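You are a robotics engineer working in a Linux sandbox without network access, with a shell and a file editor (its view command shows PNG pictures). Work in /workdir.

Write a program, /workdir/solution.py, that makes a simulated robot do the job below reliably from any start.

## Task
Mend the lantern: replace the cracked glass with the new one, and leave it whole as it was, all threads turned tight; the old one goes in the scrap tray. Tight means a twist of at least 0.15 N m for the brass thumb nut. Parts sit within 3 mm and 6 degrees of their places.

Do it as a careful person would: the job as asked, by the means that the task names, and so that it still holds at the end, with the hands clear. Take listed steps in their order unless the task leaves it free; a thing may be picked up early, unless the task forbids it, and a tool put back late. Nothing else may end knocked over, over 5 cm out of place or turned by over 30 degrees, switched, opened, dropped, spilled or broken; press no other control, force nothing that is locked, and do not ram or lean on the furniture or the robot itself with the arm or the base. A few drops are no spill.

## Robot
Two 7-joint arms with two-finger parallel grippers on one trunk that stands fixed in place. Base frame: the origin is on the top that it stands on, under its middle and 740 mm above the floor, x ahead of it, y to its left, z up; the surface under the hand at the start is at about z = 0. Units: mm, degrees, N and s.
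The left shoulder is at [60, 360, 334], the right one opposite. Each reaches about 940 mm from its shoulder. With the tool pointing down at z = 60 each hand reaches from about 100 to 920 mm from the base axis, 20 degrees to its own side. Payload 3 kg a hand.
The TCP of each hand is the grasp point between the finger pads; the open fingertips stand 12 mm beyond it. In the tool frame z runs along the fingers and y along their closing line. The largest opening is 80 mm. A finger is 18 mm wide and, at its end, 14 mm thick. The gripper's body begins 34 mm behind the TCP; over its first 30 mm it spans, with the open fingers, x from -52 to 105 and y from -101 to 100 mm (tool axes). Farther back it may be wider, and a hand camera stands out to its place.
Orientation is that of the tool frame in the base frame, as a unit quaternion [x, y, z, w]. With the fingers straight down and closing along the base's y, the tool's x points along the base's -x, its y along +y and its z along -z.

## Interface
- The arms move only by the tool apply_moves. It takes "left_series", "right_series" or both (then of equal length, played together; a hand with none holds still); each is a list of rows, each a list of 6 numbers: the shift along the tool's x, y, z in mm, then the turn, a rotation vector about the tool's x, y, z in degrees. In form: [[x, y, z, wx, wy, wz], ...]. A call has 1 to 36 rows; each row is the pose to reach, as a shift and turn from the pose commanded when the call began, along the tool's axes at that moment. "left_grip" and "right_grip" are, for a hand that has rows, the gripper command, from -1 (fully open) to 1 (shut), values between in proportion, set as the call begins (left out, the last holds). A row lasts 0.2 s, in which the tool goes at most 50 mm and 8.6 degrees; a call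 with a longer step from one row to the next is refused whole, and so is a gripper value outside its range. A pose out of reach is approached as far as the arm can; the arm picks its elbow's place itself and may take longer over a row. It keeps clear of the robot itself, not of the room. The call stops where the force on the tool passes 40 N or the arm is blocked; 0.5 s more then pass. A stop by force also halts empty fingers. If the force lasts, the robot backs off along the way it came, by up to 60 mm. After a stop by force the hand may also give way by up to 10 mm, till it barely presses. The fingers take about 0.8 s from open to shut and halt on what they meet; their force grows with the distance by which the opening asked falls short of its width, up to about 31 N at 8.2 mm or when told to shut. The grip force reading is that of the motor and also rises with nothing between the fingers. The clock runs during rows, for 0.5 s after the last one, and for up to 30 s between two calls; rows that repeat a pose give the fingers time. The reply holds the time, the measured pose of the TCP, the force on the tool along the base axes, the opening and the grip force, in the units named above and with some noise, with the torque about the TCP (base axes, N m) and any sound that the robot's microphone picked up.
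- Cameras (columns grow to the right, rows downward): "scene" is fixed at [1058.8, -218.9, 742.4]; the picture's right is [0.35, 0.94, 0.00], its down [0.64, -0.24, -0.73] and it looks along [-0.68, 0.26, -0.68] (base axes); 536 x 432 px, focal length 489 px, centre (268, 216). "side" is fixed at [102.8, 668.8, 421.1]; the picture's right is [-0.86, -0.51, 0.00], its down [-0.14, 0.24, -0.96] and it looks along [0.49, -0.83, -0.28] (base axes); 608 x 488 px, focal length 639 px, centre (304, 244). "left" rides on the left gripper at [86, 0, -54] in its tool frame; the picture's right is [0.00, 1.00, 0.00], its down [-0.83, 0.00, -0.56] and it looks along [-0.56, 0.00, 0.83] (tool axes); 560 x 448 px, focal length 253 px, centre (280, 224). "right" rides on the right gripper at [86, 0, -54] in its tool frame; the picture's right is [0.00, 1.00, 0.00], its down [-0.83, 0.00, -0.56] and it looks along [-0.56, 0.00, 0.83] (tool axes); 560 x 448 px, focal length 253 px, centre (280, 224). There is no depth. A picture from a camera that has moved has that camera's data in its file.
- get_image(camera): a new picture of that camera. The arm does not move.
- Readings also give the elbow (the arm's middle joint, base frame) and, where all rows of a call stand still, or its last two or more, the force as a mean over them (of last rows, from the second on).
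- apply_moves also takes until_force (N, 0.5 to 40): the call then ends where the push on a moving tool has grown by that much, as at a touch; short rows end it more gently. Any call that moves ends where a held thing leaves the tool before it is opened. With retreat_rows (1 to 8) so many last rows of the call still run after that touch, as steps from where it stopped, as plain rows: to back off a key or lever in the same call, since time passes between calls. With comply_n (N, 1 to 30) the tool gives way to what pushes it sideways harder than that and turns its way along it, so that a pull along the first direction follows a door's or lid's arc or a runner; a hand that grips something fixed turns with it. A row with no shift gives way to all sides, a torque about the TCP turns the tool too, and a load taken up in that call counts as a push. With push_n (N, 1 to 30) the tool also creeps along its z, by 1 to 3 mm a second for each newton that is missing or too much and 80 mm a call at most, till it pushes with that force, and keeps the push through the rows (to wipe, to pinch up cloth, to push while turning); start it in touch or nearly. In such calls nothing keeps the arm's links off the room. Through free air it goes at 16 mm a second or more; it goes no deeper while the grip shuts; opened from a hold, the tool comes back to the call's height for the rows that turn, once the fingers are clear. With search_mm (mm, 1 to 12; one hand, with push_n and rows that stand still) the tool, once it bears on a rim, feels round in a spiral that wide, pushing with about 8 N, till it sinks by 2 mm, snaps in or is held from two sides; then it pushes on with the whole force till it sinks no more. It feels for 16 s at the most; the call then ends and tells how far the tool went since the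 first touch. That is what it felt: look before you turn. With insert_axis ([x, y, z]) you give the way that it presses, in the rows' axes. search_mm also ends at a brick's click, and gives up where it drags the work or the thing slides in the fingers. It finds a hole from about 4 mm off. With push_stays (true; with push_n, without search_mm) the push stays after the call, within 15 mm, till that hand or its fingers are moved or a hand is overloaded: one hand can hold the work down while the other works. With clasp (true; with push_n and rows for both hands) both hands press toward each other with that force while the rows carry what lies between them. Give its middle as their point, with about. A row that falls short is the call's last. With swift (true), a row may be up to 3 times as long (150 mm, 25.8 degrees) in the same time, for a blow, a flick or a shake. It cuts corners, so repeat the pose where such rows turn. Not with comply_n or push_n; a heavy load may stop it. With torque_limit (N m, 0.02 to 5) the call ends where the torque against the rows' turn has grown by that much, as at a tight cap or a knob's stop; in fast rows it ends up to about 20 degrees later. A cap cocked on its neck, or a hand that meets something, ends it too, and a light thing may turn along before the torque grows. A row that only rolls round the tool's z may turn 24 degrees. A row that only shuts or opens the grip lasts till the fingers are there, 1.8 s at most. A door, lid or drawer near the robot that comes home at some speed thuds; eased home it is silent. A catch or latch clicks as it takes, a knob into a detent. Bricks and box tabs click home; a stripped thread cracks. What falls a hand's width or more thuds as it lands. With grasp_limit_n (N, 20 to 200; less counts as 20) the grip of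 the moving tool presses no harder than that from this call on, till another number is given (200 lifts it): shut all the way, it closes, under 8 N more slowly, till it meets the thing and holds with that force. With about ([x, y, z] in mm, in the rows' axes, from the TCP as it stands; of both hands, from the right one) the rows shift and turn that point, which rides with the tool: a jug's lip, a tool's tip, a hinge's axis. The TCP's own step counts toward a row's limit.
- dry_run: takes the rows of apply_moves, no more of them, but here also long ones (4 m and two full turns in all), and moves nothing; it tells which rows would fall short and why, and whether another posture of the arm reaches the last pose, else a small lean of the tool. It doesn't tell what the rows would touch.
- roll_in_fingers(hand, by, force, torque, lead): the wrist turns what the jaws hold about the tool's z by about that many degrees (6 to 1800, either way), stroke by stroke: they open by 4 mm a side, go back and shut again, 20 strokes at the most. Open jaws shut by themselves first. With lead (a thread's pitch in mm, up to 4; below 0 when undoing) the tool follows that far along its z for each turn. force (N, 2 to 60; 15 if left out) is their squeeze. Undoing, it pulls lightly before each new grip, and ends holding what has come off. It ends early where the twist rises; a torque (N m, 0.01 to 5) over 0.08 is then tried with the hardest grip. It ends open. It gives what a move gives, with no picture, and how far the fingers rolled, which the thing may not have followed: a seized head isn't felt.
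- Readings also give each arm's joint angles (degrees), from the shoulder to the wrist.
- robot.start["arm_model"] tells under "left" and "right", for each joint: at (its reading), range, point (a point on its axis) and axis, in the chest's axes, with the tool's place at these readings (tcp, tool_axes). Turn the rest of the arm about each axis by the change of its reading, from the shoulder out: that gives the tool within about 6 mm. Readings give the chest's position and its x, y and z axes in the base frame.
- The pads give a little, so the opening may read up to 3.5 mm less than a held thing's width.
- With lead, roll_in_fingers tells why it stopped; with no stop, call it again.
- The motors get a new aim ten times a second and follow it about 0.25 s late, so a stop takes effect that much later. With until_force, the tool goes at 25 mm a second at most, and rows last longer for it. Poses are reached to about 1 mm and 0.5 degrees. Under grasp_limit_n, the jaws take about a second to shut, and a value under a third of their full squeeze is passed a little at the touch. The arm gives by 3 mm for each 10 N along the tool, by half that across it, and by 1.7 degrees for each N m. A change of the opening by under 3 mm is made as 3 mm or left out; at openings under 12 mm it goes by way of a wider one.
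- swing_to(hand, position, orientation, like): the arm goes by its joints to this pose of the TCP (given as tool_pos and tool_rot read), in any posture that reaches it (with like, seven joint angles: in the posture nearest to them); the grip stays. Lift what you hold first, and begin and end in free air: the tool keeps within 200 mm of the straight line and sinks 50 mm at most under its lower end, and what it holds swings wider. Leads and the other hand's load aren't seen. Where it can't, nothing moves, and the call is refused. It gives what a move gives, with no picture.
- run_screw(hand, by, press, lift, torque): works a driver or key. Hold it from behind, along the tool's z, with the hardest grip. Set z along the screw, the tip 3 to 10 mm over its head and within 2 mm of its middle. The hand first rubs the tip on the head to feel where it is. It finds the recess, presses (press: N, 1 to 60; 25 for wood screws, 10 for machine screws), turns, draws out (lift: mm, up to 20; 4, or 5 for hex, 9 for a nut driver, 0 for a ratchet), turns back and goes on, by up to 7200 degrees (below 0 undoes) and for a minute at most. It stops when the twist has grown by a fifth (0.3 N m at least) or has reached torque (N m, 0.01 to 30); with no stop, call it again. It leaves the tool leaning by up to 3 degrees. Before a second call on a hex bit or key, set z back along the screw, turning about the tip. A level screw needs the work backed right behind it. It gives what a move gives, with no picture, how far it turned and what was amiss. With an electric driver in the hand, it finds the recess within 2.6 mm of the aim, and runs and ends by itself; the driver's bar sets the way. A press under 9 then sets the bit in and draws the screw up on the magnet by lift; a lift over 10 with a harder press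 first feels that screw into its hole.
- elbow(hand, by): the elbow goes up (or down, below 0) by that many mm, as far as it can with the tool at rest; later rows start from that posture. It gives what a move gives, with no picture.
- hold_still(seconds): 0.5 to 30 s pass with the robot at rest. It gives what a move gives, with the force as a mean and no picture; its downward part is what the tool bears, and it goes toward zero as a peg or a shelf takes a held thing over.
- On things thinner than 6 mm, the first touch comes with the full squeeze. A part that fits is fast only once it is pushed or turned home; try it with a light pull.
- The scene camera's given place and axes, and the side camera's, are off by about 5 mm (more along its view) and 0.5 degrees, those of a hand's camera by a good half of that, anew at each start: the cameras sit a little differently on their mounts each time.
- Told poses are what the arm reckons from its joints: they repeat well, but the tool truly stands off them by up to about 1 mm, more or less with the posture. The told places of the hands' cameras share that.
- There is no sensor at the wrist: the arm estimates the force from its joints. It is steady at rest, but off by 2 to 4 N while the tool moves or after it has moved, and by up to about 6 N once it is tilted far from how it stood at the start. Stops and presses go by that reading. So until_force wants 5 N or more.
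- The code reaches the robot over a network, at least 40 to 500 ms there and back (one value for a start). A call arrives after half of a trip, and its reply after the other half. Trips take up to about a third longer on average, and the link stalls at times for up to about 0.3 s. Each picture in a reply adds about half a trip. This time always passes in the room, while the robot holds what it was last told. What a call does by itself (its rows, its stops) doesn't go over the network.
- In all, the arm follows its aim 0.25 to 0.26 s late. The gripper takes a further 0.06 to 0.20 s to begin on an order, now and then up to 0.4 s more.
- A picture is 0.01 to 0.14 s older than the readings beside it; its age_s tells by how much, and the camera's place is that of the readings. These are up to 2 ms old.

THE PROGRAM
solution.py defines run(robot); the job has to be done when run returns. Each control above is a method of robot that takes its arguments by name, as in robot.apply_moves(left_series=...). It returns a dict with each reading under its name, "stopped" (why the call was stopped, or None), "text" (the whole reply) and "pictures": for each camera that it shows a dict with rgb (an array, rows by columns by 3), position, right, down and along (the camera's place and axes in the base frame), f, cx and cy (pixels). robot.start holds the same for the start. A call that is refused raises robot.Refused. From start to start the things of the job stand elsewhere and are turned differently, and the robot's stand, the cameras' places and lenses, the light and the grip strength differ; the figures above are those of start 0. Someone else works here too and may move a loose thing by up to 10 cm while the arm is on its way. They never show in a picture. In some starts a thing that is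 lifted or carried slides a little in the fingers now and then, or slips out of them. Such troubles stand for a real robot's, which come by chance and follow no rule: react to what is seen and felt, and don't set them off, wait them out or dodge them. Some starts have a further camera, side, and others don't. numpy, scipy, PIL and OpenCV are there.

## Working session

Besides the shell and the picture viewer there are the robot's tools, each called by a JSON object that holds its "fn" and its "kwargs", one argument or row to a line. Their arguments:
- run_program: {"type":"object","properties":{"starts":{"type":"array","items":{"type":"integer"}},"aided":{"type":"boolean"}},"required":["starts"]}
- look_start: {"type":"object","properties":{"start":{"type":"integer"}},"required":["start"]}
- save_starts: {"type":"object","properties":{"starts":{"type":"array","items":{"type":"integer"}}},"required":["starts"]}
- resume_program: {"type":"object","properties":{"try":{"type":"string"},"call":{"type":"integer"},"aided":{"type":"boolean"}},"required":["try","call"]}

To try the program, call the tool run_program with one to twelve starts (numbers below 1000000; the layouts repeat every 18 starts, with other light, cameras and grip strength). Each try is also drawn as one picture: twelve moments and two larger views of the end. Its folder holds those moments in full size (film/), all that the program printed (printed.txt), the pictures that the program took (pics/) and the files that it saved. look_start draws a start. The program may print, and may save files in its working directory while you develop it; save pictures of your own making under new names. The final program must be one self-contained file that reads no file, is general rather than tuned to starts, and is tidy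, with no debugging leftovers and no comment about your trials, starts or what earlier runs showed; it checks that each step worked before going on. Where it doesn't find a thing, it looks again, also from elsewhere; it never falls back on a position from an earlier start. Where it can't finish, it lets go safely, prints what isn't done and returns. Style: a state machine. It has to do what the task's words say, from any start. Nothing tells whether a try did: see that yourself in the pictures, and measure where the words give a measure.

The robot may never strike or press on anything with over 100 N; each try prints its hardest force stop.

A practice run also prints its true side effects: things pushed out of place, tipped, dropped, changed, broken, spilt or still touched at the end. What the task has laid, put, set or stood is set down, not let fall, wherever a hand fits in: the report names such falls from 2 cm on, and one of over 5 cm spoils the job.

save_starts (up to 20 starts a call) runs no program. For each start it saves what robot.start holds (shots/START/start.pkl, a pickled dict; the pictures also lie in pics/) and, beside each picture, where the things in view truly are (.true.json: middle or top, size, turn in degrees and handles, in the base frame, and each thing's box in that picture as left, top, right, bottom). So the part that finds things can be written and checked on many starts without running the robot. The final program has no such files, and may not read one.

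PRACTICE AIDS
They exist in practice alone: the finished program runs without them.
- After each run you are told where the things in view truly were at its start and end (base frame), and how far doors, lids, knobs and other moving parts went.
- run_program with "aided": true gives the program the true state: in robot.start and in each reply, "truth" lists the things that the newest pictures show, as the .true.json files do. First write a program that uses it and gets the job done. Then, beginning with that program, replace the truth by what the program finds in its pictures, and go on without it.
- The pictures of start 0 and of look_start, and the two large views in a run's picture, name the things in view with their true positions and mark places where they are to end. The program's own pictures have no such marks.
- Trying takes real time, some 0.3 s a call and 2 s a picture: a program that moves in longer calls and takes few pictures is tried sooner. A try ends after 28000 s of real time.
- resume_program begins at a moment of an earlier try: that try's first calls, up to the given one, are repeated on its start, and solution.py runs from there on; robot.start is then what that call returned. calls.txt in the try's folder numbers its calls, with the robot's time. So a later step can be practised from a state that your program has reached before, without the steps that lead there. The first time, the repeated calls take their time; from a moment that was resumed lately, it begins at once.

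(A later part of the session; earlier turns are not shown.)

```bash
cd /workdir; cat dev/p3_arm.py
```

```text
# ---------------------------------------------------------------------------------- clearance

# What stands in the room: a rectangle widened by a radius.  Its top rises from front to back; it is so deep under that.
Block = namedtuple("Block", "pose half_x half_y radius front back deep", defaults=[1000.0])


def post(place, radius, top, deep=1000.0):
    return Block(Pose.upright(at_height(place, 0)), 0.0, 0.0, radius, top, top, deep)


def wall(start, end, radius, top):
    pose = Pose.upright(at_height((start + end) / 2, 0), bearing(end - start))
    return Block(pose, length(end - start) / 2, 0.0, radius, top, top)


def leaflet_blocks(pose):
    """The leaning sheet, and the space between its ribs: under it and behind it."""
    width, depth, height = LEAFLET_SIZE
    behind = pose * Pose.upright((0, depth / 2 + RIB_BACK / 2, 0), 180.0)
    return [Block(pose, width / 2, depth / 2, 12.0, 10.0, height, 35.0),
            Block(pose, RIB_OFFSET, depth / 2, 12.0, 10.0, height),
            Block(behind, RIB_OFFSET, RIB_BACK / 2, 8.0, 10.0, height / 2)]


def level_discs(places, radius):
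    return np.c_[places, np.full(len(places), radius)][:, None]


def lowered(pose, discs):
    """Discs (x, y, z, radius) that lie across a pose's z, as level ones that reach as low."""
    sag = discs[:, 3:] * np.sin(np.radians(pose.tilt))
    return np.c_[pose(discs[:, :3]) - sag * UP, discs[:, 3]]


def lift_needed(discs, blocks, margin, under=False):
    """How far level discs must rise to clear the blocks; below 0 where they do.  With under, small ones may pass beneath."""
    floor = np.full(discs.shape[:-1], -1000.0)
    reach = discs[..., 3] + margin
    for block in blocks:
        local, ends = block.pose.inverse()(discs[..., :3]), (-block.half_y, block.half_y + 1e-3)
        near = length((abs(local[..., :2]) - [block.half_x, block.half_y]).clip(0)) < block.radius + reach
        if under:
            bottom = np.interp(local[..., 1] - reach, ends, (block.front, block.back)) - block.deep
            near &= (discs[..., 2] + 35.0 > bottom) | (discs[..., 3] > 40.0)
        floor = np.where(near, np.maximum(floor, np.interp(local[..., 1] + reach, ends, (block.front, block.back))), floor)
    return (floor + 0.6 * margin - discs[..., 2]).max(-1)


# The hand as discs in the tool's frame: body, back, camera and wrist.
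HAND = np.array([(x, y, -34, 18) for x in (-14, 14) for y in np.linspace(-84, 84, 8)]
                + [(-36, -10, -41, 16), (-36, 10, -41, 16), (48, 0, -34, 22), (74, 0, -34, 22), (88, 0, -46, 22), (80, 0, -70, 26)]
                + [(x, y, z, 26) for x in (-22, 22) for y in (-76, -25, 25, 76) for z in (-75, -120)] + [(0, 0, -165, 50)], float)


def fingers(opening):
    return np.array([(x, side * (opening / 2 + out), z, radius) for side in (-1, 1)
                     for x, out, z, radius in ((-2.5, 7, 12, 7.5), (2.5, 7, 12, 7.5), (0, 17, -10, 14))])


def off_table(pose, opening):
    return lowered(pose, fingers(opening))[:, 2].min() > 1.5 and lowered(pose, HAND)[:, 2].min() > 8.0


# ---------------------------------------------------------------------------------- the arms

class Trouble(Exception):
    """A step did not work."""


class OutOfSight(Trouble):
    """The lantern or the tray has to be looked for again."""


def line(start, end, step, turn_step=7.5):
    """Poses along the straight way from a pose (left out) to another."""
    shift = end.place - start.place
    rotation = Rotation.from_matrix(end.axes @ start.axes.T).as_rotvec(degrees=True)
    count = int(max(length(shift) / step, length(rotation) / turn_step)) + 1
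    return [Pose(start.place + t * shift, turn(t * rotation) @ start.axes) for t in np.arange(1, count + 1) / count]


class Arm:
    """One arm with its hand and camera.  The aim is the pose last commanded."""
    UPPER_ARM, FOREARM, WRIST_BACK, WRIST_UP = 326.6, 392.8, 88.0, 207.0
    MAX_ROWS, WIDE, MARGIN, SLIDE, CRUISE = 36, 80.0, 14.0, 9.0, 260.0
    DETOURS = ((0, 0), (-90, 0), (90, 0), (0, -90), (0, 90), (-180, 0), (0, -180), (0, 180))

    def __init__(self, robot, readings, side):
        self.robot, self.readings, self.side = robot, readings, side
        self.outward = 1.0 if side == "left" else -1.0
        model = readings["arm_model"][side]
        self.shoulder = Pose(readings["chest position"], np.array(readings["chest axes"]).T)(model["point"][1])
        self.roll_range = model["range"][6]
        self.camera, self.aim, self.load, self.parked = Camera(), self.pose, None, None
        self.aside = self.polar(self.aim.place)[1] + 20 * self.outward

    def reading(self, name):
        return np.array(self.readings[f"{self.side}_{name}"], float)

    @property
    def pose(self):
        return Pose(self.reading("tool_pos"), Rotation.from_quat(self.reading("tool_rot")).as_matrix())

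    @property
    def opening(self):
        return float(self.reading("grip_width"))

    def polar(self, place):
        """Distance and direction of a place from the shoulder, seen from above."""
        offset = at_height(place, 0) - at_height(self.shoulder, 0)
        return float(length(offset)), float(bearing(offset))

    def out_at(self, distance, direction, z):
        return at_height(self.shoulder + distance * heading(direction), z)

    def kept_out(self, place):
        """A place, moved out from the shoulder so far that the elbow does not go back, where no camera sees the room."""
        distance, direction = self.polar(place)
        return self.out_at(max(distance, np.interp(place[2], (150, 240, 450), (320, 380, 450))), direction, place[2])

    def roll(self, pose):
        """About what the last joint reads at a pose."""
        middle = np.mean(self.roll_range)
        return middle + wrap(self.outward * (pose.yaw - self.polar(pose.place)[1]) - middle)

    def wrist(self, pose):
        """About where the forearm ends: behind the hand, and set off toward the shoulder."""
        up, back = -pose.axes[:, 2], -heading(self.polar(pose.place)[1])
        return pose.place + self.WRIST_UP * up + self.WRIST_BACK * (back - (back @ up) / (1 + up[2]) * (up + UP))

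    def spans(self, pose, slack=0.0):
        """Whether a pose lies in the arm's range, the rest of the robot left aside.  Poses on the way get some slack."""
        return (self.polar(pose.place)[0] > 270 - 2 * slack
                and 220 - slack < length(self.wrist(pose) - self.shoulder) < 700 + slack
                and self.roll_range[0] + 3 < self.roll(pose) < self.roll_range[1] - 3)

    def serves(self, place):
        return 290 < self.polar(place)[0] < 750

    def limbs(self, whole):
        """The arm's fixed column or all of it, as it hides things in pictures."""
        foot, elbow, wrist = at_height(self.shoulder, 40), self.reading("elbow"), self.wrist(self.pose)
        limbs = [(foot - [30, 0, 0], foot, 95), (at_height(foot, 100), self.shoulder, 80)]
        if whole:
            limbs += [(self.shoulder, elbow, 80), (elbow, wrist, 70), (wrist, self.pose([0, 0, -60]), 90)]
        return limbs

    def discs(self, pose, opening, slide=0.0, slim=False):
        """The underside of hand, forearm and load at a pose, if the load slides down by so much."""
        wrist = self.wrist(pose)
        span = length(self.shoulder - wrist)
        along = (self.shoulder - wrist) / span
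        across = (UP - along * along[2]) / length(along[:2])
        cosine = np.clip((self.FOREARM ** 2 + span ** 2 - self.UPPER_ARM ** 2) / (2 * self.FOREARM * span), -1, 1)
        forearm, sideways = cosine * along + np.sqrt(1 - cosine ** 2) * across, np.cross(along, across)
        limb = [wrist + out * forearm + aside * sideways - 62 * UP
                for out in np.linspace(0, self.FOREARM, 6) for aside in ((-75, 0, 75) if out < 170 and not slim else (0,))]
        discs = [lowered(pose, np.r_[fingers(opening), HAND]), level_discs(limb, 55.0)[:, 0]]
        if self.load:
            discs.append(lowered((pose * self.load.held).raised(-slide), self.load.discs))
        return np.concatenate(discs)

    def rows(self, poses):
        rows, last = [], np.zeros(3)
        for pose in poses:
            step = self.aim.inverse() * pose
            rotation = Rotation.from_matrix(step.axes).as_rotvec(degrees=True)
            other_way = rotation * (1 - 360.0 / max(length(rotation), 1e-9))
            last = min(rotation, other_way, key=lambda way: length(way - last))
            rows.append([round(float(value), 3) + 0.0 for value in np.r_[step.place, last]])
        return rows

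    def call(self, control, **arguments):
        try:
            reply = getattr(self.robot, control)(**arguments)
        except self.robot.Refused as refusal:
            raise Trouble(f"{control} was refused: {refusal}") from refusal
        self.readings.update(reply)
        return reply

    def reaches(self, poses):
        """How many of the poses, one after the other, the robot itself finds in reach and clear of its body."""
        try:
            text = self.robot.dry_run(**{f"{self.side}_series": self.rows(poses)})["text"]
        except self.robot.Refused:
            return 0
        short = re.search(r"fall short: row (\d+)", text)
        return len(poses) if "every row is in reach" in text else int(short[1]) - 1 if short else 0

    def play(self, poses, opening=None, **options):
        """Sends the tool through poses.  Tells whether a limit given in the options ended the move."""
        self.parked, feeling = None, bool(options)
        if opening is not None:
            options[f"{self.side}_grip"] = float(np.clip(1 - 2 * opening / self.WIDE, -1, 1))
        for first in range(0, len(poses), self.MAX_ROWS):
            batch = poses[first:first + self.MAX_ROWS]
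            reply = self.call("apply_moves", **{f"{self.side}_series": self.rows(batch)}, **options)
            astray = length(self.pose.place - batch[-1].place) > 8.0
            self.aim = self.pose if reply["stopped"] or astray or "push_n" in options else batch[-1]
            slipped = "left the tool" in str(reply["stopped"])
            if self.load and (slipped or not self.load.fits(self.opening)):
                part, self.load = self.load, None
                part.lose(self.pose.place)
                raise Trouble(f"the {part.name} left the fingers")
            if reply["stopped"] and feeling and not slipped:
                return True
            if reply["stopped"] or (astray and not feeling):
                raise Trouble(f"the {self.side} arm did not get there: {reply['stopped'] or 'out of reach'}")
        return False

    def grip(self, opening):
        self.play([self.aim], opening)

    def move(self, goal, step=25.0):
        self.play(line(self.aim, goal, step) + [goal])

    def settle(self, goal):
        """Moves to a pose in free air, and corrects for what the arm falls short."""
        for _ in range(3):
            self.aim = self.pose
            self.move(goal, 15.0)
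            if length(self.pose.place - goal.place) < 0.35:
                break

    def feel_to(self, goal, step, force):
        """Moves to a pose unless it meets something, and tells whether it did."""
        return self.play(line(self.aim, goal, step), until_force=force)

    def feel(self, rise, step, force):
        return self.feel_to(self.aim.raised(rise), step, force)

    def rolled(self, yaw, step=23.5):
        """Poses that only roll the hand from its aim to a yaw."""
        angle = wrap(self.aim.yaw - yaw)
        count = int(abs(angle) / step) + 1
        return [self.aim.turned(angle * t * UP) for t in np.arange(1, count + 1) / count]

    def route(self, goal, blocks, opening, detour, rolling):
        """Poses from the aim to a goal: round the shoulder, and over the blocks with a margin.

        The detour goes outward and sideways; rolling is the stretch of the way in which the hand rolls.
        A load is carried no higher than it has to be; an empty hand keeps over the height of loose parts if it can.
        """
        start, step = self.aim, 15.0 if self.load else 36.0
        (r0, a0), (r1, a1) = self.polar(start.place), self.polar(goal.place)
        roll = self.outward * (self.roll(goal) - self.roll(start))
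        leans = [Rotation.from_matrix(Pose.downward(p.place, p.yaw).axes.T @ p.axes).as_rotvec(degrees=True)
                 for p in (start, goal)]
        way = np.hypot(abs(r1 - r0) + np.pi * abs(detour[0]), np.radians(abs(a1 - a0)) * max(r0, r1) + np.pi * abs(detour[1]))
        t = np.linspace(0, 1, int(max(way / step, (abs(a1 - a0 + roll) + length(leans[1] - leans[0])) / 8.0)) + 2)
        radii = r0 + t * (r1 - r0) + detour[0] * np.sin(np.pi * t)
        angles = a0 + t * (a1 - a0) + np.degrees(detour[1] / max(r0, r1)) * np.sin(np.pi * t)
        yaws = start.yaw + angles - a0 + roll * np.interp(t, rolling, (0, 1))
        z = np.clip(0.0 if self.load else self.CRUISE, *sorted([start.place[2], goal.place[2]]))
        poses = [Pose.downward(self.out_at(radius, angle, z), yaw).turned(lean)
                 for radius, angle, yaw, lean in zip(radii, angles, yaws, np.linspace(*leans, len(t)))]
        discs = np.array([self.discs(pose, opening, self.SLIDE) for pose in poses])
        lifts = np.maximum(lift_needed(discs, blocks, self.MARGIN), 8.0 - discs[..., 2].min(-1))
        lifts = ndimage.maximum_filter1d(lifts.clip(0), 3)
        lifts = np.minimum(np.maximum.accumulate(lifts), np.maximum.accumulate(lifts[::-1])[::-1])
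        path = [start]
        for pose in [pose.raised(lift) for pose, lift in zip(poses, lifts)] + [goal]:
            rise = pose.place[2] - path[-1].place[2]
            if abs(rise) > 10.0:
                corner = path[-1].raised(rise) if rise > 0 else pose.raised(-rise)
                path += line(path[-1], corner, 1.3 * step, 8.3) + [corner]
            path += line(path[-1], pose, 1.3 * step, 8.3)
        return path[1:] + [goal]

    def plan(self, poses, blocks, opening, cost):
        """The cheapest way to the first of some poses from which the others can be reached too, or None."""
        if not all(self.spans(pose) for pose in poses):
            return None
        far = length(poses[0].place[:2] - self.aim.place[:2]) > 80
        even = [(detour, (0, 1)) for detour in self.DETOURS[:None if far else 1]]
        uneven = [(detour, rolling) for detour in self.DETOURS[:5] for rolling in ((0, 0.5), (0.5, 1))]
        for ways in (even, uneven):
            paths = [self.route(poses[0], blocks, opening, *way) for way in ways]
            for path in sorted((path for path in paths if all(self.spans(pose, 15.0) for pose in path[2:])), key=cost)[:4]:
                chosen = np.unique(np.linspace(0, len(path) - 1, self.MAX_ROWS - len(poses)).round().astype(int))
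                reached = self.reaches([path[i] for i in chosen] + poses)
                if reached >= len(chosen) - 2:
                    return path if reached == len(chosen) + len(poses) else None
        return None

    def parkings(self, target):
        """Poses in which this arm leaves a place to the other, the best first.  The last is off to its side.

        For a place close by, it stands in line with it: the shoulder's bulges then do not point toward it.
        """
        distance, toward = self.polar(target)
        stands = [(angle, radius, z) for angle, radius, z in ((wrap(toward + 180), 600, 500), (toward, 500, 700))
                  if distance < 300 and -60 < self.outward * angle < 115]
        return [Pose.downward(self.out_at(radius, angle, z), angle) for angle, radius, z in stands + [(self.aside, 430, 400)]]

    def park(self, pose):
        self.move(Pose(at_height(self.aim.place, max(self.aim.place[2], 380.0)), self.aim.axes), 36.0)
        posture = [float(-self.outward * pose.yaw), 0.0, 0.0, 100.0, 0.0, 70.0, 0.0]
        self.call("swing_to", hand=self.side, position=pose.place.tolist(),
                  orientation=Rotation.from_matrix(pose.axes).as_quat().tolist(), like=posture)
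        self.aim, self.parked = self.pose, pose
```

```bash
cd /workdir; cat dev/p4_place.py
```

```text
# ---------------------------------------------------------------------------------- the parts

class Where(Enum):
    """On the table a part stands upright; astray it lies anyhow, or on something."""
    LANTERN, HAND, TABLE, TRAY, ASTRAY, LOST = range(6)


class Part:
    """A loose part.  tiers are its radii up to given heights over its body; grip is the TCP's height over its underside.

    held is its pose in the tool's frame, and span its width between the pads.  It is askew when it needs
    a new grip before it can be fitted.
    """

    def __init__(self, name, shape, body, tiers, seat, grip, width, opening):
        self.name, self.shape, self.body, self.seat = name, shape, body, np.array(seat, float)
        tiers = [(body.radius, z) for z in np.linspace(0, body.height, 2 + int(body.height / 35))] + tiers
        self.discs = np.array([(0, 0, z, radius) for radius, z in tiers])
        self.radius, self.height = body.radius, tiers[-1][1]
        self.grip, self.width, self.span, self.opening = grip, width, width, opening
        self.where, self.pose, self.held, self.askew, self.tight = Where.LANTERN, None, None, False, False

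    def fits(self, opening):
        return abs(opening - self.span) < 4.5

    def lose(self, place):
        self.where, self.pose, self.span = Where.LOST, Pose.upright(at_height(place, 0)), self.width

    def middle(self, pose):
        return pose(self.body.height / 2 * UP)

    def flipped(self, pose):
        """The pose with the body in the same place, but the other way up."""
        return pose.backed(-self.body.height).turned((180, 0, 0))

    def blocks(self, pose):
        lows, highs = lowered(pose, self.discs), lowered(pose, self.discs * (1, 1, 1, -1))
        return [post(low, low[3], high[2], high[2] - lows[:, 2].min()) for low, high in zip(lows, highs)]

    def clouds(self, pose):
        return [pose(np.r_[ring(radius + 2, -1, 16), ring(radius + 2, top + 1, 16)]) for _, _, top, radius in self.discs]


def make_nut(end):
    return Part("nut", NUT, NUT_BODY, [], (end * ROD_OFFSET, 0, NUT_SEAT), 15.0, 23.5, 44.0)


def make_roof():
    tiers = [(35.0, 7.0), (28.0, 11.5), (21.0, 16.0), (CHIMNEY_R, CHIMNEY_TOP), (10.0, ROOF_H)]
    return Part("roof", ROOF, ROOF_BODY, tiers, (0, 0, COLLAR_TOP), 38.0, 27.7, 60.0)


def make_glass(name, body):
    return Part(name, GLASS, body, [], (0, 0, FOOT_H), 97.0, 55.0, 80.0)


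# ---------------------------------------------------------------------------------- the workplace

class Workplace:
    """The robot and what it knows of the table: where things are, how to see them and how to get there."""

    def __init__(self, robot):
        self.robot, self.readings = robot, dict(robot.start)
        self.arms = [Arm(robot, self.readings, side) for side in ("right", "left")]
        self.fixed = {name: Camera() for name in ("scene", "side") if name in robot.start["pictures"]}
        self.main = self.arms[0]
        self.nuts, self.roof = [make_nut(1), make_nut(-1)], make_roof()
        self.old, self.new = make_glass("cracked glass", OLD_BODY), make_glass("new glass", NEW_BODY)
        self.new.where = Where.LOST
        self.parts = self.nuts + [self.roof, self.old, self.new]
        self.lantern = self.tray = self.leaflet = self.table = None

    def other(self, arm):
        return self.arms[1 - self.arms.index(arm)]

    def seat_of(self, part):
        return Pose.upright(self.lantern(part.seat), self.lantern.yaw)

    def pose_of(self, part):
        return self.seat_of(part) if part.where is Where.LANTERN else part.pose

    def blocks(self, without=()):
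        """All that a hand must keep clear of.  without names parts, "lantern" or "tray"."""
        blocks = [post((0, 0), 60.0, 135.0)] + [post(arm.shoulder, 85.0, 100.0) for arm in self.arms]
        if self.leaflet:
            blocks += leaflet_blocks(self.leaflet)
        if self.tray and "tray" not in without:
            corners = self.tray(np.array([(-1, -1, 0), (1, -1, 0), (1, 1, 0), (-1, 1, 0)]) * (*TRAY_SIZE, 0) / 2)
            blocks += [wall(corners[i - 1], corners[i], 5.0, TRAY_H) for i in range(4)]
        if self.lantern and "lantern" not in without:
            blocks += [post(self.lantern.place, radius, top)
                       for radius, top in ((FOOT_R, FOOT_H), (SEAT_R, SEAT_TOP), (CANDLE_R, CANDLE_TOP))]
            blocks += [post(self.lantern(nut.seat), *size)
                       for nut in self.nuts for size in ((COLLAR_R, COLLAR_TOP, 15.0), (ROD_R, ROD_TOP))]
        for part in self.parts:
            inside = part.where is Where.LANTERN and ("lantern" in without or not self.lantern)
            if part not in without and not inside and part.where not in (Where.HAND, Where.LOST):
                blocks += part.blocks(self.pose_of(part))
        return blocks

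    def free_spots(self, part, arms, blocks):
        """Places on bare table where a part can stand, in range of the given arms: the best first, well apart.

        Good places are near the lantern, roomy, far from the table's edge, off the ways that the glasses go,
        and not beyond the tray.
        """
        places = grid(self.lantern.place, 540.0, 12.0)
        places = places[self.table.bare(places[:, None] + ring(part.radius + 8, 0, 12)).all(-1) & (places[:, 0] > 60)]
        for arm in self.arms:
            distance = length(places - at_height(arm.shoulder, 0))
            places = places[(distance > 320) & (distance < 715) if arm in arms else distance > 270]
        discs, to_edge = level_discs(places, part.radius), self.table.edge_distance(places) - part.radius
        ends = [self.tray] + [self.new.pose] * (self.new.where is Where.TABLE)
        ways = [wall(self.lantern.place, at_height(end.place, 0), GLASS_R, 1.0) for end in ends]
        to_tray = length(np.linspace(self.lantern.place, places, 20) - self.tray.place).min(0)
        cost = (length(places - self.lantern.place) - 1.5 * to_edge.clip(0, 100) - 1.5 * to_edge.clip(0, 60)
                + 60 * (lift_needed(discs, ways, 14.0) > 0) + 150 * (to_tray < 110)
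                + sum(45 * (lift_needed(discs, blocks, room) > 0) for room in (30, 50)))
        fine = (to_edge > 25) & (lift_needed(discs, blocks, 14.0) < 0)
        spots = []
        for place in places[fine][np.argsort(cost[fine])]:
            if len(spots) < 40 and all(length(place - spot) > 40 for spot in spots):
                spots.append(place)
        return spots

    # ------------------------------------------------------------------ getting there

    def arms_for(self, *places):
        """Both arms: first the one that serves the places better, the earlier ones counting more."""
        return sorted([self.main, self.other(self.main)], key=lambda arm: [not arm.serves(place) for place in places])

    def try_go(self, arm, choices, opening=None):
        """Moves to the first pose of the first choice (a list of poses) that the arm can do all of."""
        def cost(path):
            places = np.array([pose.place for pose in path])
            near_edge = (100 - self.table.edge_distance(places)).clip(0) / 25 if arm.load else 0
            return (1 + places[:, 2] / 150 + near_edge).sum()

        blocks = self.blocks()
        for poses in choices:
            path = arm.plan(poses, blocks, arm.opening if opening is None else opening, cost)
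            if path:
                arm.play(path, opening)
                return poses
        return None

    def go(self, arm, choices, opening=None):
        """As try_go, but with the other arm making room."""
        for _ in self.making_room(arm, choices[0][0].place) if choices else ():
            poses = self.try_go(arm, choices, opening)
            if poses:
                return poses
        raise Trouble(f"the {arm.side} arm finds no way")

    def making_room(self, arm, place):
        """Yields each time that the other arm has left a place to this one, in one way after another."""
        other = self.other(arm)
        if other.parked:
            yield
        for parking in other.parkings(place):
            if self.park(other, parking):
                yield

    def park(self, arm, parking):
        """Parks an arm, once the other has backed away from its shoulder.  Tells whether it moved."""
        if arm.parked and length(arm.parked.place - parking.place) < 30:
            return False
        other = self.other(arm)
        for room in (340, 520):
            if arm.polar(other.aim.place)[0] < room:
                toward, z = other.polar(other.aim.place)[1], other.aim.place[2]
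                places = [other.out_at(420.0, toward + swing * other.outward, z) for swing in range(0, 91, 15)]
                poses = [Pose(place, turn(swing * UP) @ other.aim.axes)
                         for place in places if arm.polar(place)[0] > room and place[0] > 120 for swing in (0, -50, 50)]
                lifted = [pose.raised(max(self.lift_for(other, pose), 0.0)) for pose in poses]
                self.try_go(other, [[pose] for pose in sorted(lifted, key=lambda pose: pose.place[2] // 100)])
            try:
                arm.park(parking)
                return True
            except Trouble as trouble:
                print(f"PARK: {trouble}")
        return False

    def lift_for(self, arm, pose):
        """How far a hand would have to rise from a pose to be well clear of everything."""
        return lift_needed(arm.discs(pose, arm.WIDE), self.blocks(), arm.MARGIN)

    def yaws_at(self, arm, place):
        """All yaws of the hand at a place, the easiest first."""
        yaws = arm.polar(place)[1] + np.arange(-180.0, 180.0, 12.0)
        return sorted(yaws, key=lambda yaw: abs(wrap(yaw - arm.aim.yaw)) + abs(arm.roll(Pose.downward(place, yaw)) + 20))

    def clear_choices(self, arm, poses, opening, distance, blocks, slim=False):
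        """For those poses at which the hand is clear: a pose to come from, and the pose.  The roomiest come first.

        A load comes from above, an empty hand along its fingers; either from that distance at least.
        With slim, the last stretch has no room to spare for the forearm's sway.
        """
        choices, everything = {22.0: [], 12.0: [], 5.0: [], 2.0: []}, self.blocks()
        for pose in filter(arm.spans, poses):
            if lift_needed(arm.discs(pose, opening, slim=slim), blocks, min(choices), under=True) >= 0:
                continue
            way = [(pose.raised if arm.load else pose.backed)(by) for by in np.arange(0, distance + 200, 25.0)]
            discs = np.array([arm.discs(stop, opening, slim=slim) for stop in way])
            for start in range(int(np.ceil(distance / 25.0)), len(way)):
                if lift_needed(arm.discs(way[start], opening), everything, 10.0) < 0:
                    margins = [margin for margin in choices if (lift_needed(discs[:start], blocks, margin, under=True) < 0).all()]
                    choices[max(margins, default=2.0)] += [[way[start], pose]] * bool(margins)
                    break
        return sum(choices.values(), [])

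    # ------------------------------------------------------------------ looking

    def view(self, name):
        picture = self.robot.get_image(camera=name)["pictures"][name]
        limbs = [MAST] + [limb for arm in self.arms for limb in arm.limbs(arm.side != name)]
        for arm in self.arms:
            if arm.side == name:
                load = arm.load.clouds(arm.pose * arm.load.held) if arm.load else ()
                return View(picture, arm.camera, limbs, arm.pose, arm.opening, load)
        return View(picture, self.fixed[name], limbs)

    def look_round(self, arm, centre, stands, swings):
        """Views of a place from several sides.  stands are heights and distances to stand back, the best first."""
        views = []
        for _ in self.making_room(arm, centre):
            for swing in swings:
                yaws = arm.polar(centre)[1] + swing + np.array([0, -25, 25])
                poses = [Pose.downward(arm.kept_out(at_height(centre, z) - back * heading(yaw)), yaw)
                         for z, back in stands for yaw in yaws]
                if self.try_go(arm, [[pose] for pose in poses if self.lift_for(arm, pose) < 0], arm.WIDE):
                    views.append(self.view(arm.side))
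            if len(views) > 1:
                break
        if arm.camera.wood is None:
            learn_wood(views, centre)
        return views

    def overview(self, arm, centre):
        return self.look_round(arm, centre, ((450, 120), (420, 220), (400, 0)), (0, -80, 80))

    def close_views(self, arm, centre, z):
        return self.look_round(arm, centre, ((z, 0), (z + 50, 0), (z + 50, 90), (z + 130, 130)), (70, 0, -70))

    def calibrate(self, arm, shape, pose, freedom, z, more_views=()):
        """Learns how a hand's camera sits on its mount, from views round a thing; gives the thing's pose, or None."""
        self.park(self.other(arm), self.other(arm).parkings(pose.place)[0])
        views = self.close_views(arm, pose.place, z)
        result = fit(views + list(more_views), shape, pose, freedom, 12.0, arm.camera) if len(views) > 1 else None
        return result.pose if result and result.good else None

    def lantern_shape(self):
        heights = [nut.seat[2] if nut.where is Where.LANTERN else None for nut in self.nuts]
        return lantern_shape(self.roof.where is Where.LANTERN, heights, Where.LANTERN in (self.old.where, self.new.where))

    def refit_lantern(self, views, reach):
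        """Brings the lantern's pose up to date, and tells whether the views show it."""
        result = fit(views, self.lantern_shape(), self.lantern, STANDING_TURNED)
        if not result.good:
            place = (find_lantern if self.roof.where is Where.LANTERN else find_foot)(views, self.lantern.place, reach)[0].place
            turns = [Pose.upright(place, self.lantern.yaw + swing) for swing in range(-48, 49, 6)]
            result = best_fit(views, self.lantern_shape(), turns, STANDING_TURNED, 12.0)
        if result.good:
            self.lantern = result.pose
        return result.good

    def measure_lantern(self, view):
        """Brings the lantern's pose up to date, and gives how far it was off."""
        before = self.lantern
        if not self.refit_lantern([view], 130.0):
            raise OutOfSight("the lantern is not where it was")
        return max(length(self.lantern(nut.seat) - before(nut.seat)) for nut in self.nuts)

    def turn_about(self, nut, view):
        """How far the lantern has turned about a nut's rod; brings its pose up to date."""
        rod, shape = at_height(self.lantern(nut.seat), 0), self.lantern_shape()
        foot = shape._replace(edges=shape.edges[:1], enough=0.5)

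        def swung(angle):
            return Pose.upright(rod, angle) * self.lantern.shifted(-rod)
        result = fit([view], foot, self.lantern, STANDING)
        if not result.good:
            result = best_fit([view], foot, [swung(angle) for angle in range(-80, 81, 8)], STANDING)
        if not result.good or abs(length(result.pose.place - rod) - ROD_OFFSET) > 4.0:
            raise Trouble("the lantern has moved")
        angle = float(wrap(bearing(result.pose.place - rod) - bearing(self.lantern.place - rod)))
        self.lantern = swung(angle)
        return angle

    def find_tray(self, views, centre, reach):
        """Looks for the tray, and tells whether the views show it."""
        blocks = self.blocks(["tray", self.old])

        def allowed(places):
            return (self.table.edge_distance(places) > 0) & (lift_needed(level_discs(places, 55.0), blocks, 0.0) < 0)
        pose, score = find_tray(views, centre, reach, allowed)
        if score > 0.3:
            self.tray = pose
        return score > 0.3

    def apart_from_twin(self, part, middles):
        """Whether places are off that of the other part that looks like this one."""
        twins = [other.middle(self.pose_of(other)) for other in self.parts
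                 if other is not part and other.shape is part.shape and other.where not in (Where.HAND, Where.LOST)]
        return np.all([length((middles - twin)[..., :2]) > part.radius for twin in twins], axis=0)

    def guesses(self, part, views, centre, reach, standing=False, ruled_out=()):
        """Where a part may be, going by some views: up to three poses with their scores, the best first."""
        blocks = self.blocks([part])

        def allowed(middles):
            free = lift_needed(level_discs(middles, 0.0), blocks, 0.0) < part.radius / 4
            fresh = np.all([length(middles - place) > 0.6 * part.radius + 10 for place in ruled_out], axis=0)
            return free & fresh & self.apart_from_twin(part, middles)
        places = grid(centre, reach, part.body.step)
        places = places[self.table.edge_distance(places) > 0]
        if not views or not len(places):
            return []
        supports = lift_needed(level_discs(places, part.radius), blocks, 0.0).clip(0, ROD_TOP)
        return [found for found in find_body(views, part.body, places, supports, allowed, standing) if found[1] > 0.15][:3]

    def match(self, part, views, pose, freedom):
        """Fits a part's outline to views, from a rough pose.  A level roof's turn is told by its holes."""
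        if part is not self.roof:
            return fit(views, part.shape, pose, freedom, 7.0)
        rim = fit(views, ROOF_RIM, pose, freedom, 16.0)
        if rim.pose.tilt > 12.0 or not rim.good:
            return rim
        turns = [rim.pose.turned(yaw * UP) for yaw in np.arange(0.0, 180.0, 7.5)]
        return best_fit(views, ROOF, turns, freedom[:5] + (20,), 6.0)

    def likeliest(self, part, results):
        """The pose of the best of some fits of a part, or None if none is good."""
        good = [result for result in results if result.good and self.apart_from_twin(part, part.middle(result.pose))]
        return max(good, key=lambda result: result.support).pose if good else None

    def find_standing(self, part, views, centre, reach):
        """The pose in which views show a part standing at the centre's height, or None."""
        for guess, _ in self.guesses(part, views, centre, reach, standing=True):
            pose = self.likeliest(part, [self.match(part, views, guess.raised(centre[2]), STANDING)])
            if pose:
                return pose
        return None

    def measure(self, arm, part):
        """Brings a standing part's pose up to date from where the hand is, and gives how far it was off."""
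        view, before = self.view(arm.side), self.pose_of(part)
        if part.where is Where.LANTERN:
            return self.measure_lantern(view)
        result = fit([view], part.shape, before, STANDING_TURNED if part is self.roof else STANDING, 6.0)
        pose = self.likeliest(part, [result]) or self.find_standing(part, [view], before.place, 130.0)
        if not pose:
            part.lose(before.place)
            raise Trouble(f"the {part.name} does not stand where it should")
        swing = wrap(2 * (pose.yaw - before.yaw)) / 2 if part is self.roof else 0.0
        part.pose = Pose.upright(pose.place, before.yaw + swing)
        return length(pose.place - before.place)

    def lying_in_tray(self):
        """Poses of a glass that lies in the tray."""
        return [self.tray.turned(yaw * UP) * Pose((along - GLASS_H / 2, across, TRAY_FLOOR + GLASS_R), turn((0, 90, 0)))
                for yaw in (0, 90) for along in (-12, 0, 12) for across in range(-42, 43, 14)]

    def examine(self, arm, part, guess):
        """Takes a close look at where a part seems to be.  Gives its pose, or None."""
        middle = part.middle(guess)
        views = self.close_views(arm, middle, middle[2] + part.radius + 120)
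        if len(views) < 2:
            return None
        found = self.guesses(part, views, middle, 50.0)
        poses = [guess] + [pose for pose, _ in found + self.guesses(part, views, middle, 50.0, standing=True)[:1]]
        if part in self.nuts:
            flats = [fit(views, face, Pose.upright(part.middle(pose)).raised(-NUT_H / 2), UPRIGHT)
                     for pose in poses for face in (NUT, NUT_UNDERSIDE)]
            pose = self.likeliest(part, flats) or (found[0][0] if found and found[0][1] > 0.65 else None)
            return pose and self.nut_way_up(arm, part, views, pose)
        if part is not self.roof:
            poses += [Pose.tipped(middle, unit(guess.axes[:, 2] + 0.18 * lean)).backed(GLASS_H / 2) for lean in ring(1, 0, 6)]
            poses += self.lying_in_tray() if length((middle - self.tray.place)[:2]) < 90 else []
        pose = self.likeliest(part, [self.match(part, views, pose, ANYHOW) for pose in poses])
        return self.roof_way_up(views, pose) if pose and part is self.roof else pose

    def nut_way_up(self, arm, nut, views, pose):
        """A nut's pose, or that flipped: its underside is the face with the wider hole."""
        middle, flipped, plain = nut.middle(pose), nut.flipped(pose), []
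        if pose.tilt > 40:
            swing = bearing(pose.axes[:, 2]) - arm.polar(middle)[1]
            stands = [(middle[2] + rise, back) for rise, back in ((35, 0), (70, 20), (130, 70))]
            views = self.look_round(arm, middle, stands, (swing, swing + 180))
        for way in (pose, flipped):
            facing = [view for view in views if unit(view.eye().place - middle) @ way.axes[:, 2] > 0.45]
            plain.append(fit(facing, NUT, way, ANYHOW).support - fit(facing, NUT_UNDERSIDE, way, ANYHOW).support)
        return flipped if plain[1] > plain[0] else pose

    def roof_way_up(self, views, pose):
        """The roof's pose, or that flipped: whichever has its chimney where views show one, or else resting on the table."""
        flipped = self.roof.flipped(pose)
        shown = [share(views, "is copper", way(np.outer((26, 32, 38, 44), UP)))[0] for way in (pose, flipped)]
        ring_height = flipped(ROOF_H * UP)[2]
        return flipped if ring_height > -10 and shown[1] - shown[0] > (-0.3 if ring_height < 22 else 0.3) else pose

    def note(self, part, pose):
        """Notes where a part has been found."""
        off_seat = pose.place - self.lantern(part.seat)
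        ends = self.tray.inverse()(pose([np.zeros(3), part.height * UP]))
        part.where, part.pose = Where.ASTRAY, pose
        if part is self.old and (abs(ends[:, :2]) < np.array(TRAY_SIZE) / 2).all() and ends[:, 2].min() < TRAY_H:
            part.where = Where.TRAY
        elif pose.tilt < 3.0 and length(off_seat[:2]) < 4.0 and abs(off_seat[2]) < 3.0:
            part.where = Where.LANTERN
        elif pose.tilt < 3.0 and pose.place[2] < 2.5:
            part.where, part.pose = Where.TABLE, Pose.upright(at_height(pose.place, 0), pose.yaw)

    def measure_load(self, arm, view):
        """Brings the pose of what a hand holds up to date; it may have slid down and swung between the pads.

        One view hardly tells a nut that has slid down from one that has slid sideways: down is taken as likelier.
        """
        part, view = arm.load, view.showing_load()
        freedom = (1, 6, 6, 6, 0.5, 6) if part is self.roof else (0.5 if part in self.nuts else 6, 0.5, 6, 0, 6, 0)
        slides = [Pose((0, 0, part.grip / 14 * down), turn((0, swing, 0))) for down in (0, 1, 2) for swing in range(-30, 31, 6)]
        result = fit([view], part.shape, view.tool * part.held, freedom, 5.0)
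        if result.support < part.shape.enough + 0.2:
            other = best_fit([view], part.shape, [view.tool * slide * part.held for slide in slides], freedom, 5.0)
            result = other if other.support > result.support + 0.1 else result
        if result.good and part.held.tilt > 110:
            part.held = view.tool.inverse() * result.pose
        off_grip = length(part.held(part.grip * UP))
        part.askew = part.askew or not result.good or part.held.tilt < 175.5 or off_grip > 5.0
```

```bash
cd /workdir; sed -n 1,330p dev/p5_job.py
```

```text
# ---------------------------------------------------------------------------------- the job

class State(Enum):
    """The states of the job; each value names the method that does the state's work."""
    SURVEY = "survey"
    LOOK_AGAIN = "look_again"
    SEARCH = "search"
    UNSCREW = "unscrew"
    PICK_UP = "pick_up"
    PUT_ASIDE = "put_aside"
    SCRAP = "scrap"
    SEAT_GLASS = "seat_glass"
    SEAT_ROOF = "seat_roof"
    SET_NUT = "set_nut"
    TIGHTEN = "tighten"
    INSPECT = "inspect"
    DONE = "done"


class Job(Workplace):
    """The state machine.  Each state checks its own work; the next follows from where the parts are."""
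    MAX_TROUBLES, MAX_VISITS = {State.SEARCH: 3, State.INSPECT: 3}, 20
    STROKE, STROKE_OPENING, SEATING_TWIST, TIGHT_TWIST, LAST_TURN = 35, 32.0, 0.25, 0.2, 10.0
    STROKE_HEIGHT = 151.5  # any lower, and the back of the hand rubs on the chimney's ring
    LEANS = ((0, 0), (-12, 0), (-22, 0), (20, 0), (35, 0), (-32, 0),  # of the hand, and how far off the part's middle it grips
             (0, 4.5), (-12, 4.5), (-22, 4.5), (12, -4.5), (24, -4.5), (38, -4.5))
    TO_FLIP = ((-24, 0),)  # from this lean, the hand can turn a nut far enough to stand it on its side
    ON_ITS_SIDE = ((180, 0), (0, 20), (180, -20), (0, 36), (180, 10), (0, 0))  # the hand's yaw from the nut's axis, and its lean

    def __init__(self, robot):
        super().__init__(robot)
        self.surveyed = self.in_doubt = self.inspected = False
        self.troubles, self.visits = Counter(), Counter()

    def next_state(self):
        """The state that is due, and the part that it works on."""
        if not self.surveyed:
            return State.SURVEY, None
        due = self.part_due()
        for arm in self.arms:
            part = arm.load
            if part and self.in_doubt:
                return State.PUT_ASIDE, part
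            if part is self.old and arm.serves(self.tray.place) and part.held.tilt > 150:
                return State.SCRAP, part
            if part and part is due and self.goes_in(part) and arm is self.main and not part.askew:
                return {self.new: State.SEAT_GLASS, self.roof: State.SEAT_ROOF}.get(part, State.SET_NUT), part
            if part:
                return State.PUT_ASIDE, part
        if self.in_doubt:
            return State.LOOK_AGAIN, None
        for where, state in ((Where.LOST, State.SEARCH), (Where.ASTRAY, State.PICK_UP)):
            for part in self.parts:
                if part.where is where:
                    return state, part
        if due is None:
            return (State.DONE if self.inspected else State.INSPECT), None
        if due in self.nuts and due.where is Where.LANTERN:
            return (State.TIGHTEN if self.goes_in(due) else State.UNSCREW), due
        return State.PICK_UP, due

    def goes_in(self, part):
        """Whether a part's way is into the lantern, and not out of it."""
        return part is self.new or (part is not self.old and self.new.where is Where.LANTERN)

    def parts_left(self):
        """The parts that are not yet where they belong."""
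        return ([self.old] * (self.old.where is not Where.TRAY)
                + [part for part in (self.new, self.roof) if part.where is not Where.LANTERN]
                + [nut for nut in self.nuts if not nut.tight])

    def part_due(self):
        in_the_way = [part for part in self.nuts + [self.roof] if part.where is Where.LANTERN and not self.goes_in(part)]
        return next(iter(in_the_way + self.parts_left()), None)

    def run(self):
        step = self.next_state()
        while step[0] is not State.DONE:
            if self.troubles[step] >= self.MAX_TROUBLES.get(step[0], 7) or self.visits[step] >= self.MAX_VISITS:
                return self.give_up()
            self.visits[step] += 1
            try:
                getattr(self, step[0].value)(step[1])
                self.troubles[step] = 0
            except Trouble as trouble:
                print(f"{step[0].name}: {trouble}")
                self.troubles[step] += 1
                self.in_doubt = self.in_doubt or isinstance(trouble, OutOfSight)
                self.recover()
            step = self.next_state()
        print("The lantern is mended, and the cracked glass is in the tray.")

    def holder(self, part):
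        return next(arm for arm in self.arms if arm.load is part)

    # ------------------------------------------------------------------ looking the job over

    def survey(self, _):
        fixed = [self.view(name) for name in self.fixed]
        pose, score = find_lantern(fixed + [self.view(arm.side) for arm in self.arms])
        centre = pose.place if score > 0.35 else WORK_CENTRE
        self.main = self.arms_for(centre)[0]
        arm, other = self.main, self.other(self.main)
        other.aside = 50 * other.outward
        self.park(other, other.parkings(centre)[-1])
        views = self.overview(arm, centre)
        pose, score = find_lantern(views) if views else (None, 0.0)
        if score < 0.35:
            raise Trouble("the lantern is not in sight")
        for one_camera in [views] + [[view] for view in fixed]:
            learn_wood(one_camera, pose.place)
        self.lantern = Pose.upright(pose.place, find_rod_line(views, pose.place))
        self.table = TableMap(views + fixed, pose.place, [arm.shoulder, other.shoulder])
        leaflet, score = find_leaflet(views + fixed, pose, self.table)
        self.leaflet = leaflet if score > 0.2 else None
        self.lantern = self.calibrate(arm, self.lantern_shape(), self.lantern, STANDING_TURNED, 240.0, views)
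        if not self.lantern:
            raise Trouble("the lantern could not be measured")
        if not self.find_tray(views + fixed, pose.place, 450.0):
            raise Trouble("the tray is not in sight")
        self.new.pose = self.find_standing(self.new, views, pose.place, 450.0)
        self.new.where = Where.TABLE if self.new.pose else Where.LOST
        self.look_for_room(arm)
        self.surveyed = True

    def look_for_room(self, arm):
        """While little bare table is known, looks at the stretch in the arm's range of which least has been seen."""
        for _ in range(2):
            if len(self.free_spots(self.roof, [arm], self.blocks())) < 12:
                places = [arm.out_at(450.0, direction, 0.0) for direction in np.arange(-60.0, 61.0, 15.0)]
                patches = [grid(place, 120.0, 20.0) for place in places]
                unseen = [np.sum((self.table.edge_distance(patch) > 0) & ~self.table.bare(patch)
                                 & (lift_needed(level_discs(patch, 0.0), self.blocks(), 0.0) < 0)) for patch in patches]
                self.table.add(self.overview(arm, places[int(np.argmax(unseen))]))

    def look_again(self, _):
        """Looks for the lantern and the tray from higher up, and from another side each time."""
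        visit = self.visits[State.LOOK_AGAIN, None]
        views = self.overview(self.main, self.lantern.place + 50 * (visit > 1) * heading(130.0 * visit))
        if not views or not self.refit_lantern(views, 250.0):
            raise Trouble("the lantern is not in sight")
        if self.old.where is not Where.TRAY and not self.find_tray(views + [self.view("scene")], self.tray.place, 250.0):
            raise Trouble("the tray is not in sight")
        self.in_doubt = False

    def search(self, part):
        """Looks for a part in its seat and where it was last, and then farther round."""
        last = part.pose.place if part.pose else self.lantern.place
        if length((last - self.lantern(part.seat))[:2]) < 40 and part.pose:
            pose = self.examine(self.main, part, self.seat_of(part))
            if pose:
                return self.note(part, pose)
        ruled_out = []
        round_about = last + 260 * heading(np.arange(0.0, 360.0, 72.0) + 25 * self.troubles[State.SEARCH, part])
        for place in [last] + list(round_about[self.table.edge_distance(round_about) > 0]):
            for guess, _ in self.guesses(part, self.overview(self.arms_for(place)[0], place), place, 280.0, False, ruled_out):
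                pose = self.examine(self.arms_for(guess.place)[0], part, guess)
                if pose:
                    return self.note(part, pose)
                ruled_out.append(part.middle(guess))
        raise Trouble(f"the {part.name} is not in sight")

    # ------------------------------------------------------------------ picking up

    def between_rods(self, arm):
        """Yaws at which the fingers go down beside the glass and clear of the rods."""
        yaws = [self.lantern.yaw + end + swing for swing in (22, -22, 10, -10, 0) for end in (0, 180)]
        return sorted(yaws, key=lambda yaw: abs(arm.roll(Pose.downward(self.lantern.place, yaw)) + 45) > 140)

    def grasps(self, arm, part):
        """Poses of the hand in which it can take a part, in groups: the best group first."""
        pose = self.pose_of(part)
        axis, place = pose.axes[:, 2], pose(part.grip * UP)
        if part in self.nuts:
            place = part.middle(pose) + (part.grip - NUT_H / 2) * UP
            if 40 < pose.tilt < 140:
                return [[Pose.downward(place, bearing(axis) + end, lean)] for end, lean in self.ON_ITS_SIDE]
            return self.all_round(arm, Pose(place), self.TO_FLIP * (pose.tilt > 90) + self.LEANS)
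        if part.where is Where.LANTERN and part is not self.roof:
            return [[Pose.downward(place, yaw) for yaw in self.between_rods(arm)]]
        groups = []
        if 8 < pose.tilt < 100:
            ends = [pose] + [part.flipped(pose)] * (pose.tilt > 70 and part is not self.roof)
            groups += [[Pose.downward(end(part.grip * UP), bearing(end.axes[:, 2]) + 90 - 90 * side, side * portion * end.tilt)
                        for end in ends for side in (1, -1)] for portion in (0.5, 0.3, 0.7, 0.15, 0.9)]
        elif part is self.roof and pose.tilt < 100:
            across_holes = [Pose.downward(place, pose.yaw + side) for side in (90, -90)]
            groups += [sorted(across_holes, key=lambda hand: abs(arm.roll(hand) + 45))]
        if pose.tilt < 25 and part.where is not Where.LANTERN:
            groups += self.all_round(arm, Pose.tipped(place, axis), self.LEANS)
        if pose.tilt > 50 and part is self.roof:
            slope = unit(UP - axis[2] * axis)
            rim = [part.middle(pose) + (ROOF_R - 12) * unit(slope + aside * np.cross(axis, slope)) for aside in (0.0, -0.4, 0.4)]
            groups += [[Pose(at, np.c_[np.cross(slope, side * axis), side * axis, -slope]) for at in rim for side in (1, -1)]]
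        return groups

    def all_round(self, arm, frame, leans):
        """For each lean, the poses at all yaws of a hand that points down a frame's z."""
        return [[frame * Pose.downward(np.zeros(3), yaw, lean) * Pose((off, 0, 0)) for yaw in self.yaws_at(arm, frame.place)]
                for lean, off in leans]

    def go_for(self, arm, part):
        """Takes the open hand before a part; gives the pose at which it will grip, in the part's frame.

        After a trouble, other grasps come first.
        """
        blocks = self.blocks([part, "lantern"] if part.where is Where.LANTERN else [part])
        for opening, slim in ((part.opening, False), (part.width + 11, False), (part.width + 11, True)):
            choices = []
            for group in self.grasps(arm, part):
                tips = [lowered(pose, fingers(opening)) for pose in group]
                lifts = [np.clip(max(lift_needed(tip, blocks, 4.0), 2.5 - tip[:, 2].min()), 0, 5) for tip in tips]
                poses = [pose.raised(lift) for pose, lift in zip(group, lifts) if off_table(pose.raised(lift), opening)]
                choices += self.clear_choices(arm, poses, opening, 75.0, blocks, slim)[:8]
                if len(choices) >= 8:
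                    break
            if len(choices) > 2 * (opening == part.opening):
                break
        first = 3 * self.troubles[State.PICK_UP, part] % max(len(choices), 1)
        return self.pose_of(part).inverse() * self.go(arm, choices[first:] + choices[:first], opening)[1]

    def pick_up(self, part):
        goal = self.tray if part is self.old else self.lantern
        arms = self.arms_for(self.pose_of(part).place, goal.place)
        change = self.troubles[State.PICK_UP, part] % 3 == 2 and arms[1].serves(self.pose_of(part).place)
        arm, standing = self.main if part.where is Where.LANTERN else arms[int(change)], part.where is not Where.ASTRAY
        if not arm.camera.calibrated and part.where is Where.TABLE:
            self.calibrate(arm, part.shape, part.pose, (2, 2, 0, 0, 0, 0), part.height + 110)
        for _ in range(3):
            grasp = self.go_for(arm, part)
            if not standing or self.measure(arm, part) < 6.0:
                break
        else:
            raise Trouble(f"the {part.name} does not stay put")
        pose = self.pose_of(part) * grasp
        arm.settle(pose.backed(length(arm.aim.place - pose.place)))
        if arm.feel_to(pose, 5.0, 7.0):
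            arm.move(pose.backed(75.0), 10.0)
            raise Trouble(f"the hand met something on its way to the {part.name}")
        if standing and self.measure(arm, part) > 4.0:
            raise Trouble(f"the {part.name} has moved")
        arm.settle(self.pose_of(part) * grasp)
        arm.grip(0.0)
        self.take(arm, part, self.pose_of(part))

    def out_from_under(self, arm, part):
        """The nearest pose back along the fingers at which nothing hangs over the hand."""
        poses, blocks = [arm.aim.backed(by) for by in range(0, 200, 10)], self.blocks([part])
        return next((pose for pose in poses if lift_needed(arm.discs(pose, arm.opening), blocks, 0.0) < 0), arm.aim)

    def take(self, arm, part, pose):
        """Lifts a part that lies between the shut fingers at a pose, till it is clear of what is round it."""
        tool, was = arm.pose, part.where
        part.span = ROOF_T if abs(tool.axes[:, 1] @ pose.axes[:, 2]) > 0.8 else part.width
        if not part.fits(arm.opening):
            raise Trouble(f"the fingers missed the {part.name}")
        if part is not self.roof:
            axis = pose.axes[:, 2] * (1 if part in self.nuts else -np.sign(pose.axes[:, 2] @ tool.axes[:, 2]))
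            across = tool.axes[:, 1] - (tool.axes[:, 1] @ axis) * axis
            pose = Pose(part.middle(pose), np.c_[np.cross(unit(across), axis), unit(across), axis]).backed(part.height / 2)
        out = self.out_from_under(arm, part) if was is not Where.LANTERN else arm.aim
        part.held, part.where, part.askew, arm.load = tool.inverse() * pose, Where.HAND, was is Where.ASTRAY, part
        rise = max(lift_needed(lowered(out * part.held, part.discs), self.blocks(), 0.0) + 11.0, 16.0)
        if arm.play(line(arm.aim, out, 5.0) + line(out, out.raised(rise), 5.0), until_force=12.0):
            arm.feel_to(tool, 3.0, 6.0)
            self.let_go(arm, was)
            raise Trouble(f"the {part.name} sticks")
        self.measure_load(arm, self.view(arm.side))

    # ------------------------------------------------------------------ setting down

    def let_go(self, arm, where):
        """Opens the hand and draws it clear of the part."""
        part, arm.load = arm.load, None
        pose, opening = arm.pose * part.held, min(part.opening, part.span + 20)
        part.pose = Pose.upright(at_height(pose.place, TRAY_FLOOR * (where is Where.TRAY)), pose.yaw)
        part.where, part.span = where, part.width
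        arm.grip(opening)
        arm.move(arm.aim.backed(part.height - part.grip + 60), 12.0)

    @staticmethod
    def holding_at(arm, place, yaw):
        """The pose of a hand with the given yaw in which its load stands at a place.

        The load is as nearly upright as the hand can hold it without touching the table.
        """
        part = arm.load
        righting = (180.0 - part.held.tilt) * unit(np.cross(part.held.axes[:, 2], -UP))
        for portion in np.linspace(1, 0, 91):
            pose = Pose.downward(np.zeros(3), yaw).turned(portion * righting)
            carried = pose * part.held
            pose = pose.shifted(place - at_height(carried.place, lowered(carried, part.discs)[:, 2].min()))
            if off_table(pose, part.span + 20):
                break
        return pose

    @staticmethod
    def underside(arm):
        """The height of the load's lowest point."""
        carried = arm.pose * arm.load.held
        sag = max(np.sin(np.radians(carried.tilt)) - 0.026, 0.0)
        return (carried(arm.load.discs[:, :3])[:, 2] - sag * arm.load.discs[:, 3]).min()

    def lower(self, arm, z, slack=5.0):
        """Lowers the load till it bears on something, and gives how far over the height z that is."""
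        gap = self.underside(arm) - z
        touched = gap > slack + 4 and arm.feel(slack + 3 - gap, 3.0, 7.0)
        if not touched and not arm.feel(z - slack - self.underside(arm), 1.2, 6.0):
            return -slack
        return self.underside(arm) - z

    def set_down(self, arm, place, where):
        """Stands the load at the place that it hangs over, lets go, and sees that it stands."""
        part = arm.load
        self.measure_load(arm, self.view(arm.side))
        arm.move(self.holding_at(arm, place, arm.aim.yaw).raised(max(self.underside(arm) - place[2], 15.0)))
        if not -7.0 < self.lower(arm, place[2], 7.0) < 4.0:
            self.measure_load(arm, self.view(arm.side))
            if self.lower(arm, place[2], 18.0) <= -18.0:
                raise Trouble(f"there is nothing to stand the {part.name} on")
        tipping = part in self.nuts and (arm.pose * part.held).tilt > 20
        self.let_go(arm, where)
        if tipping:
            part.lose(place)
        else:
            self.measure(arm, part)

    def put_aside(self, part):
```

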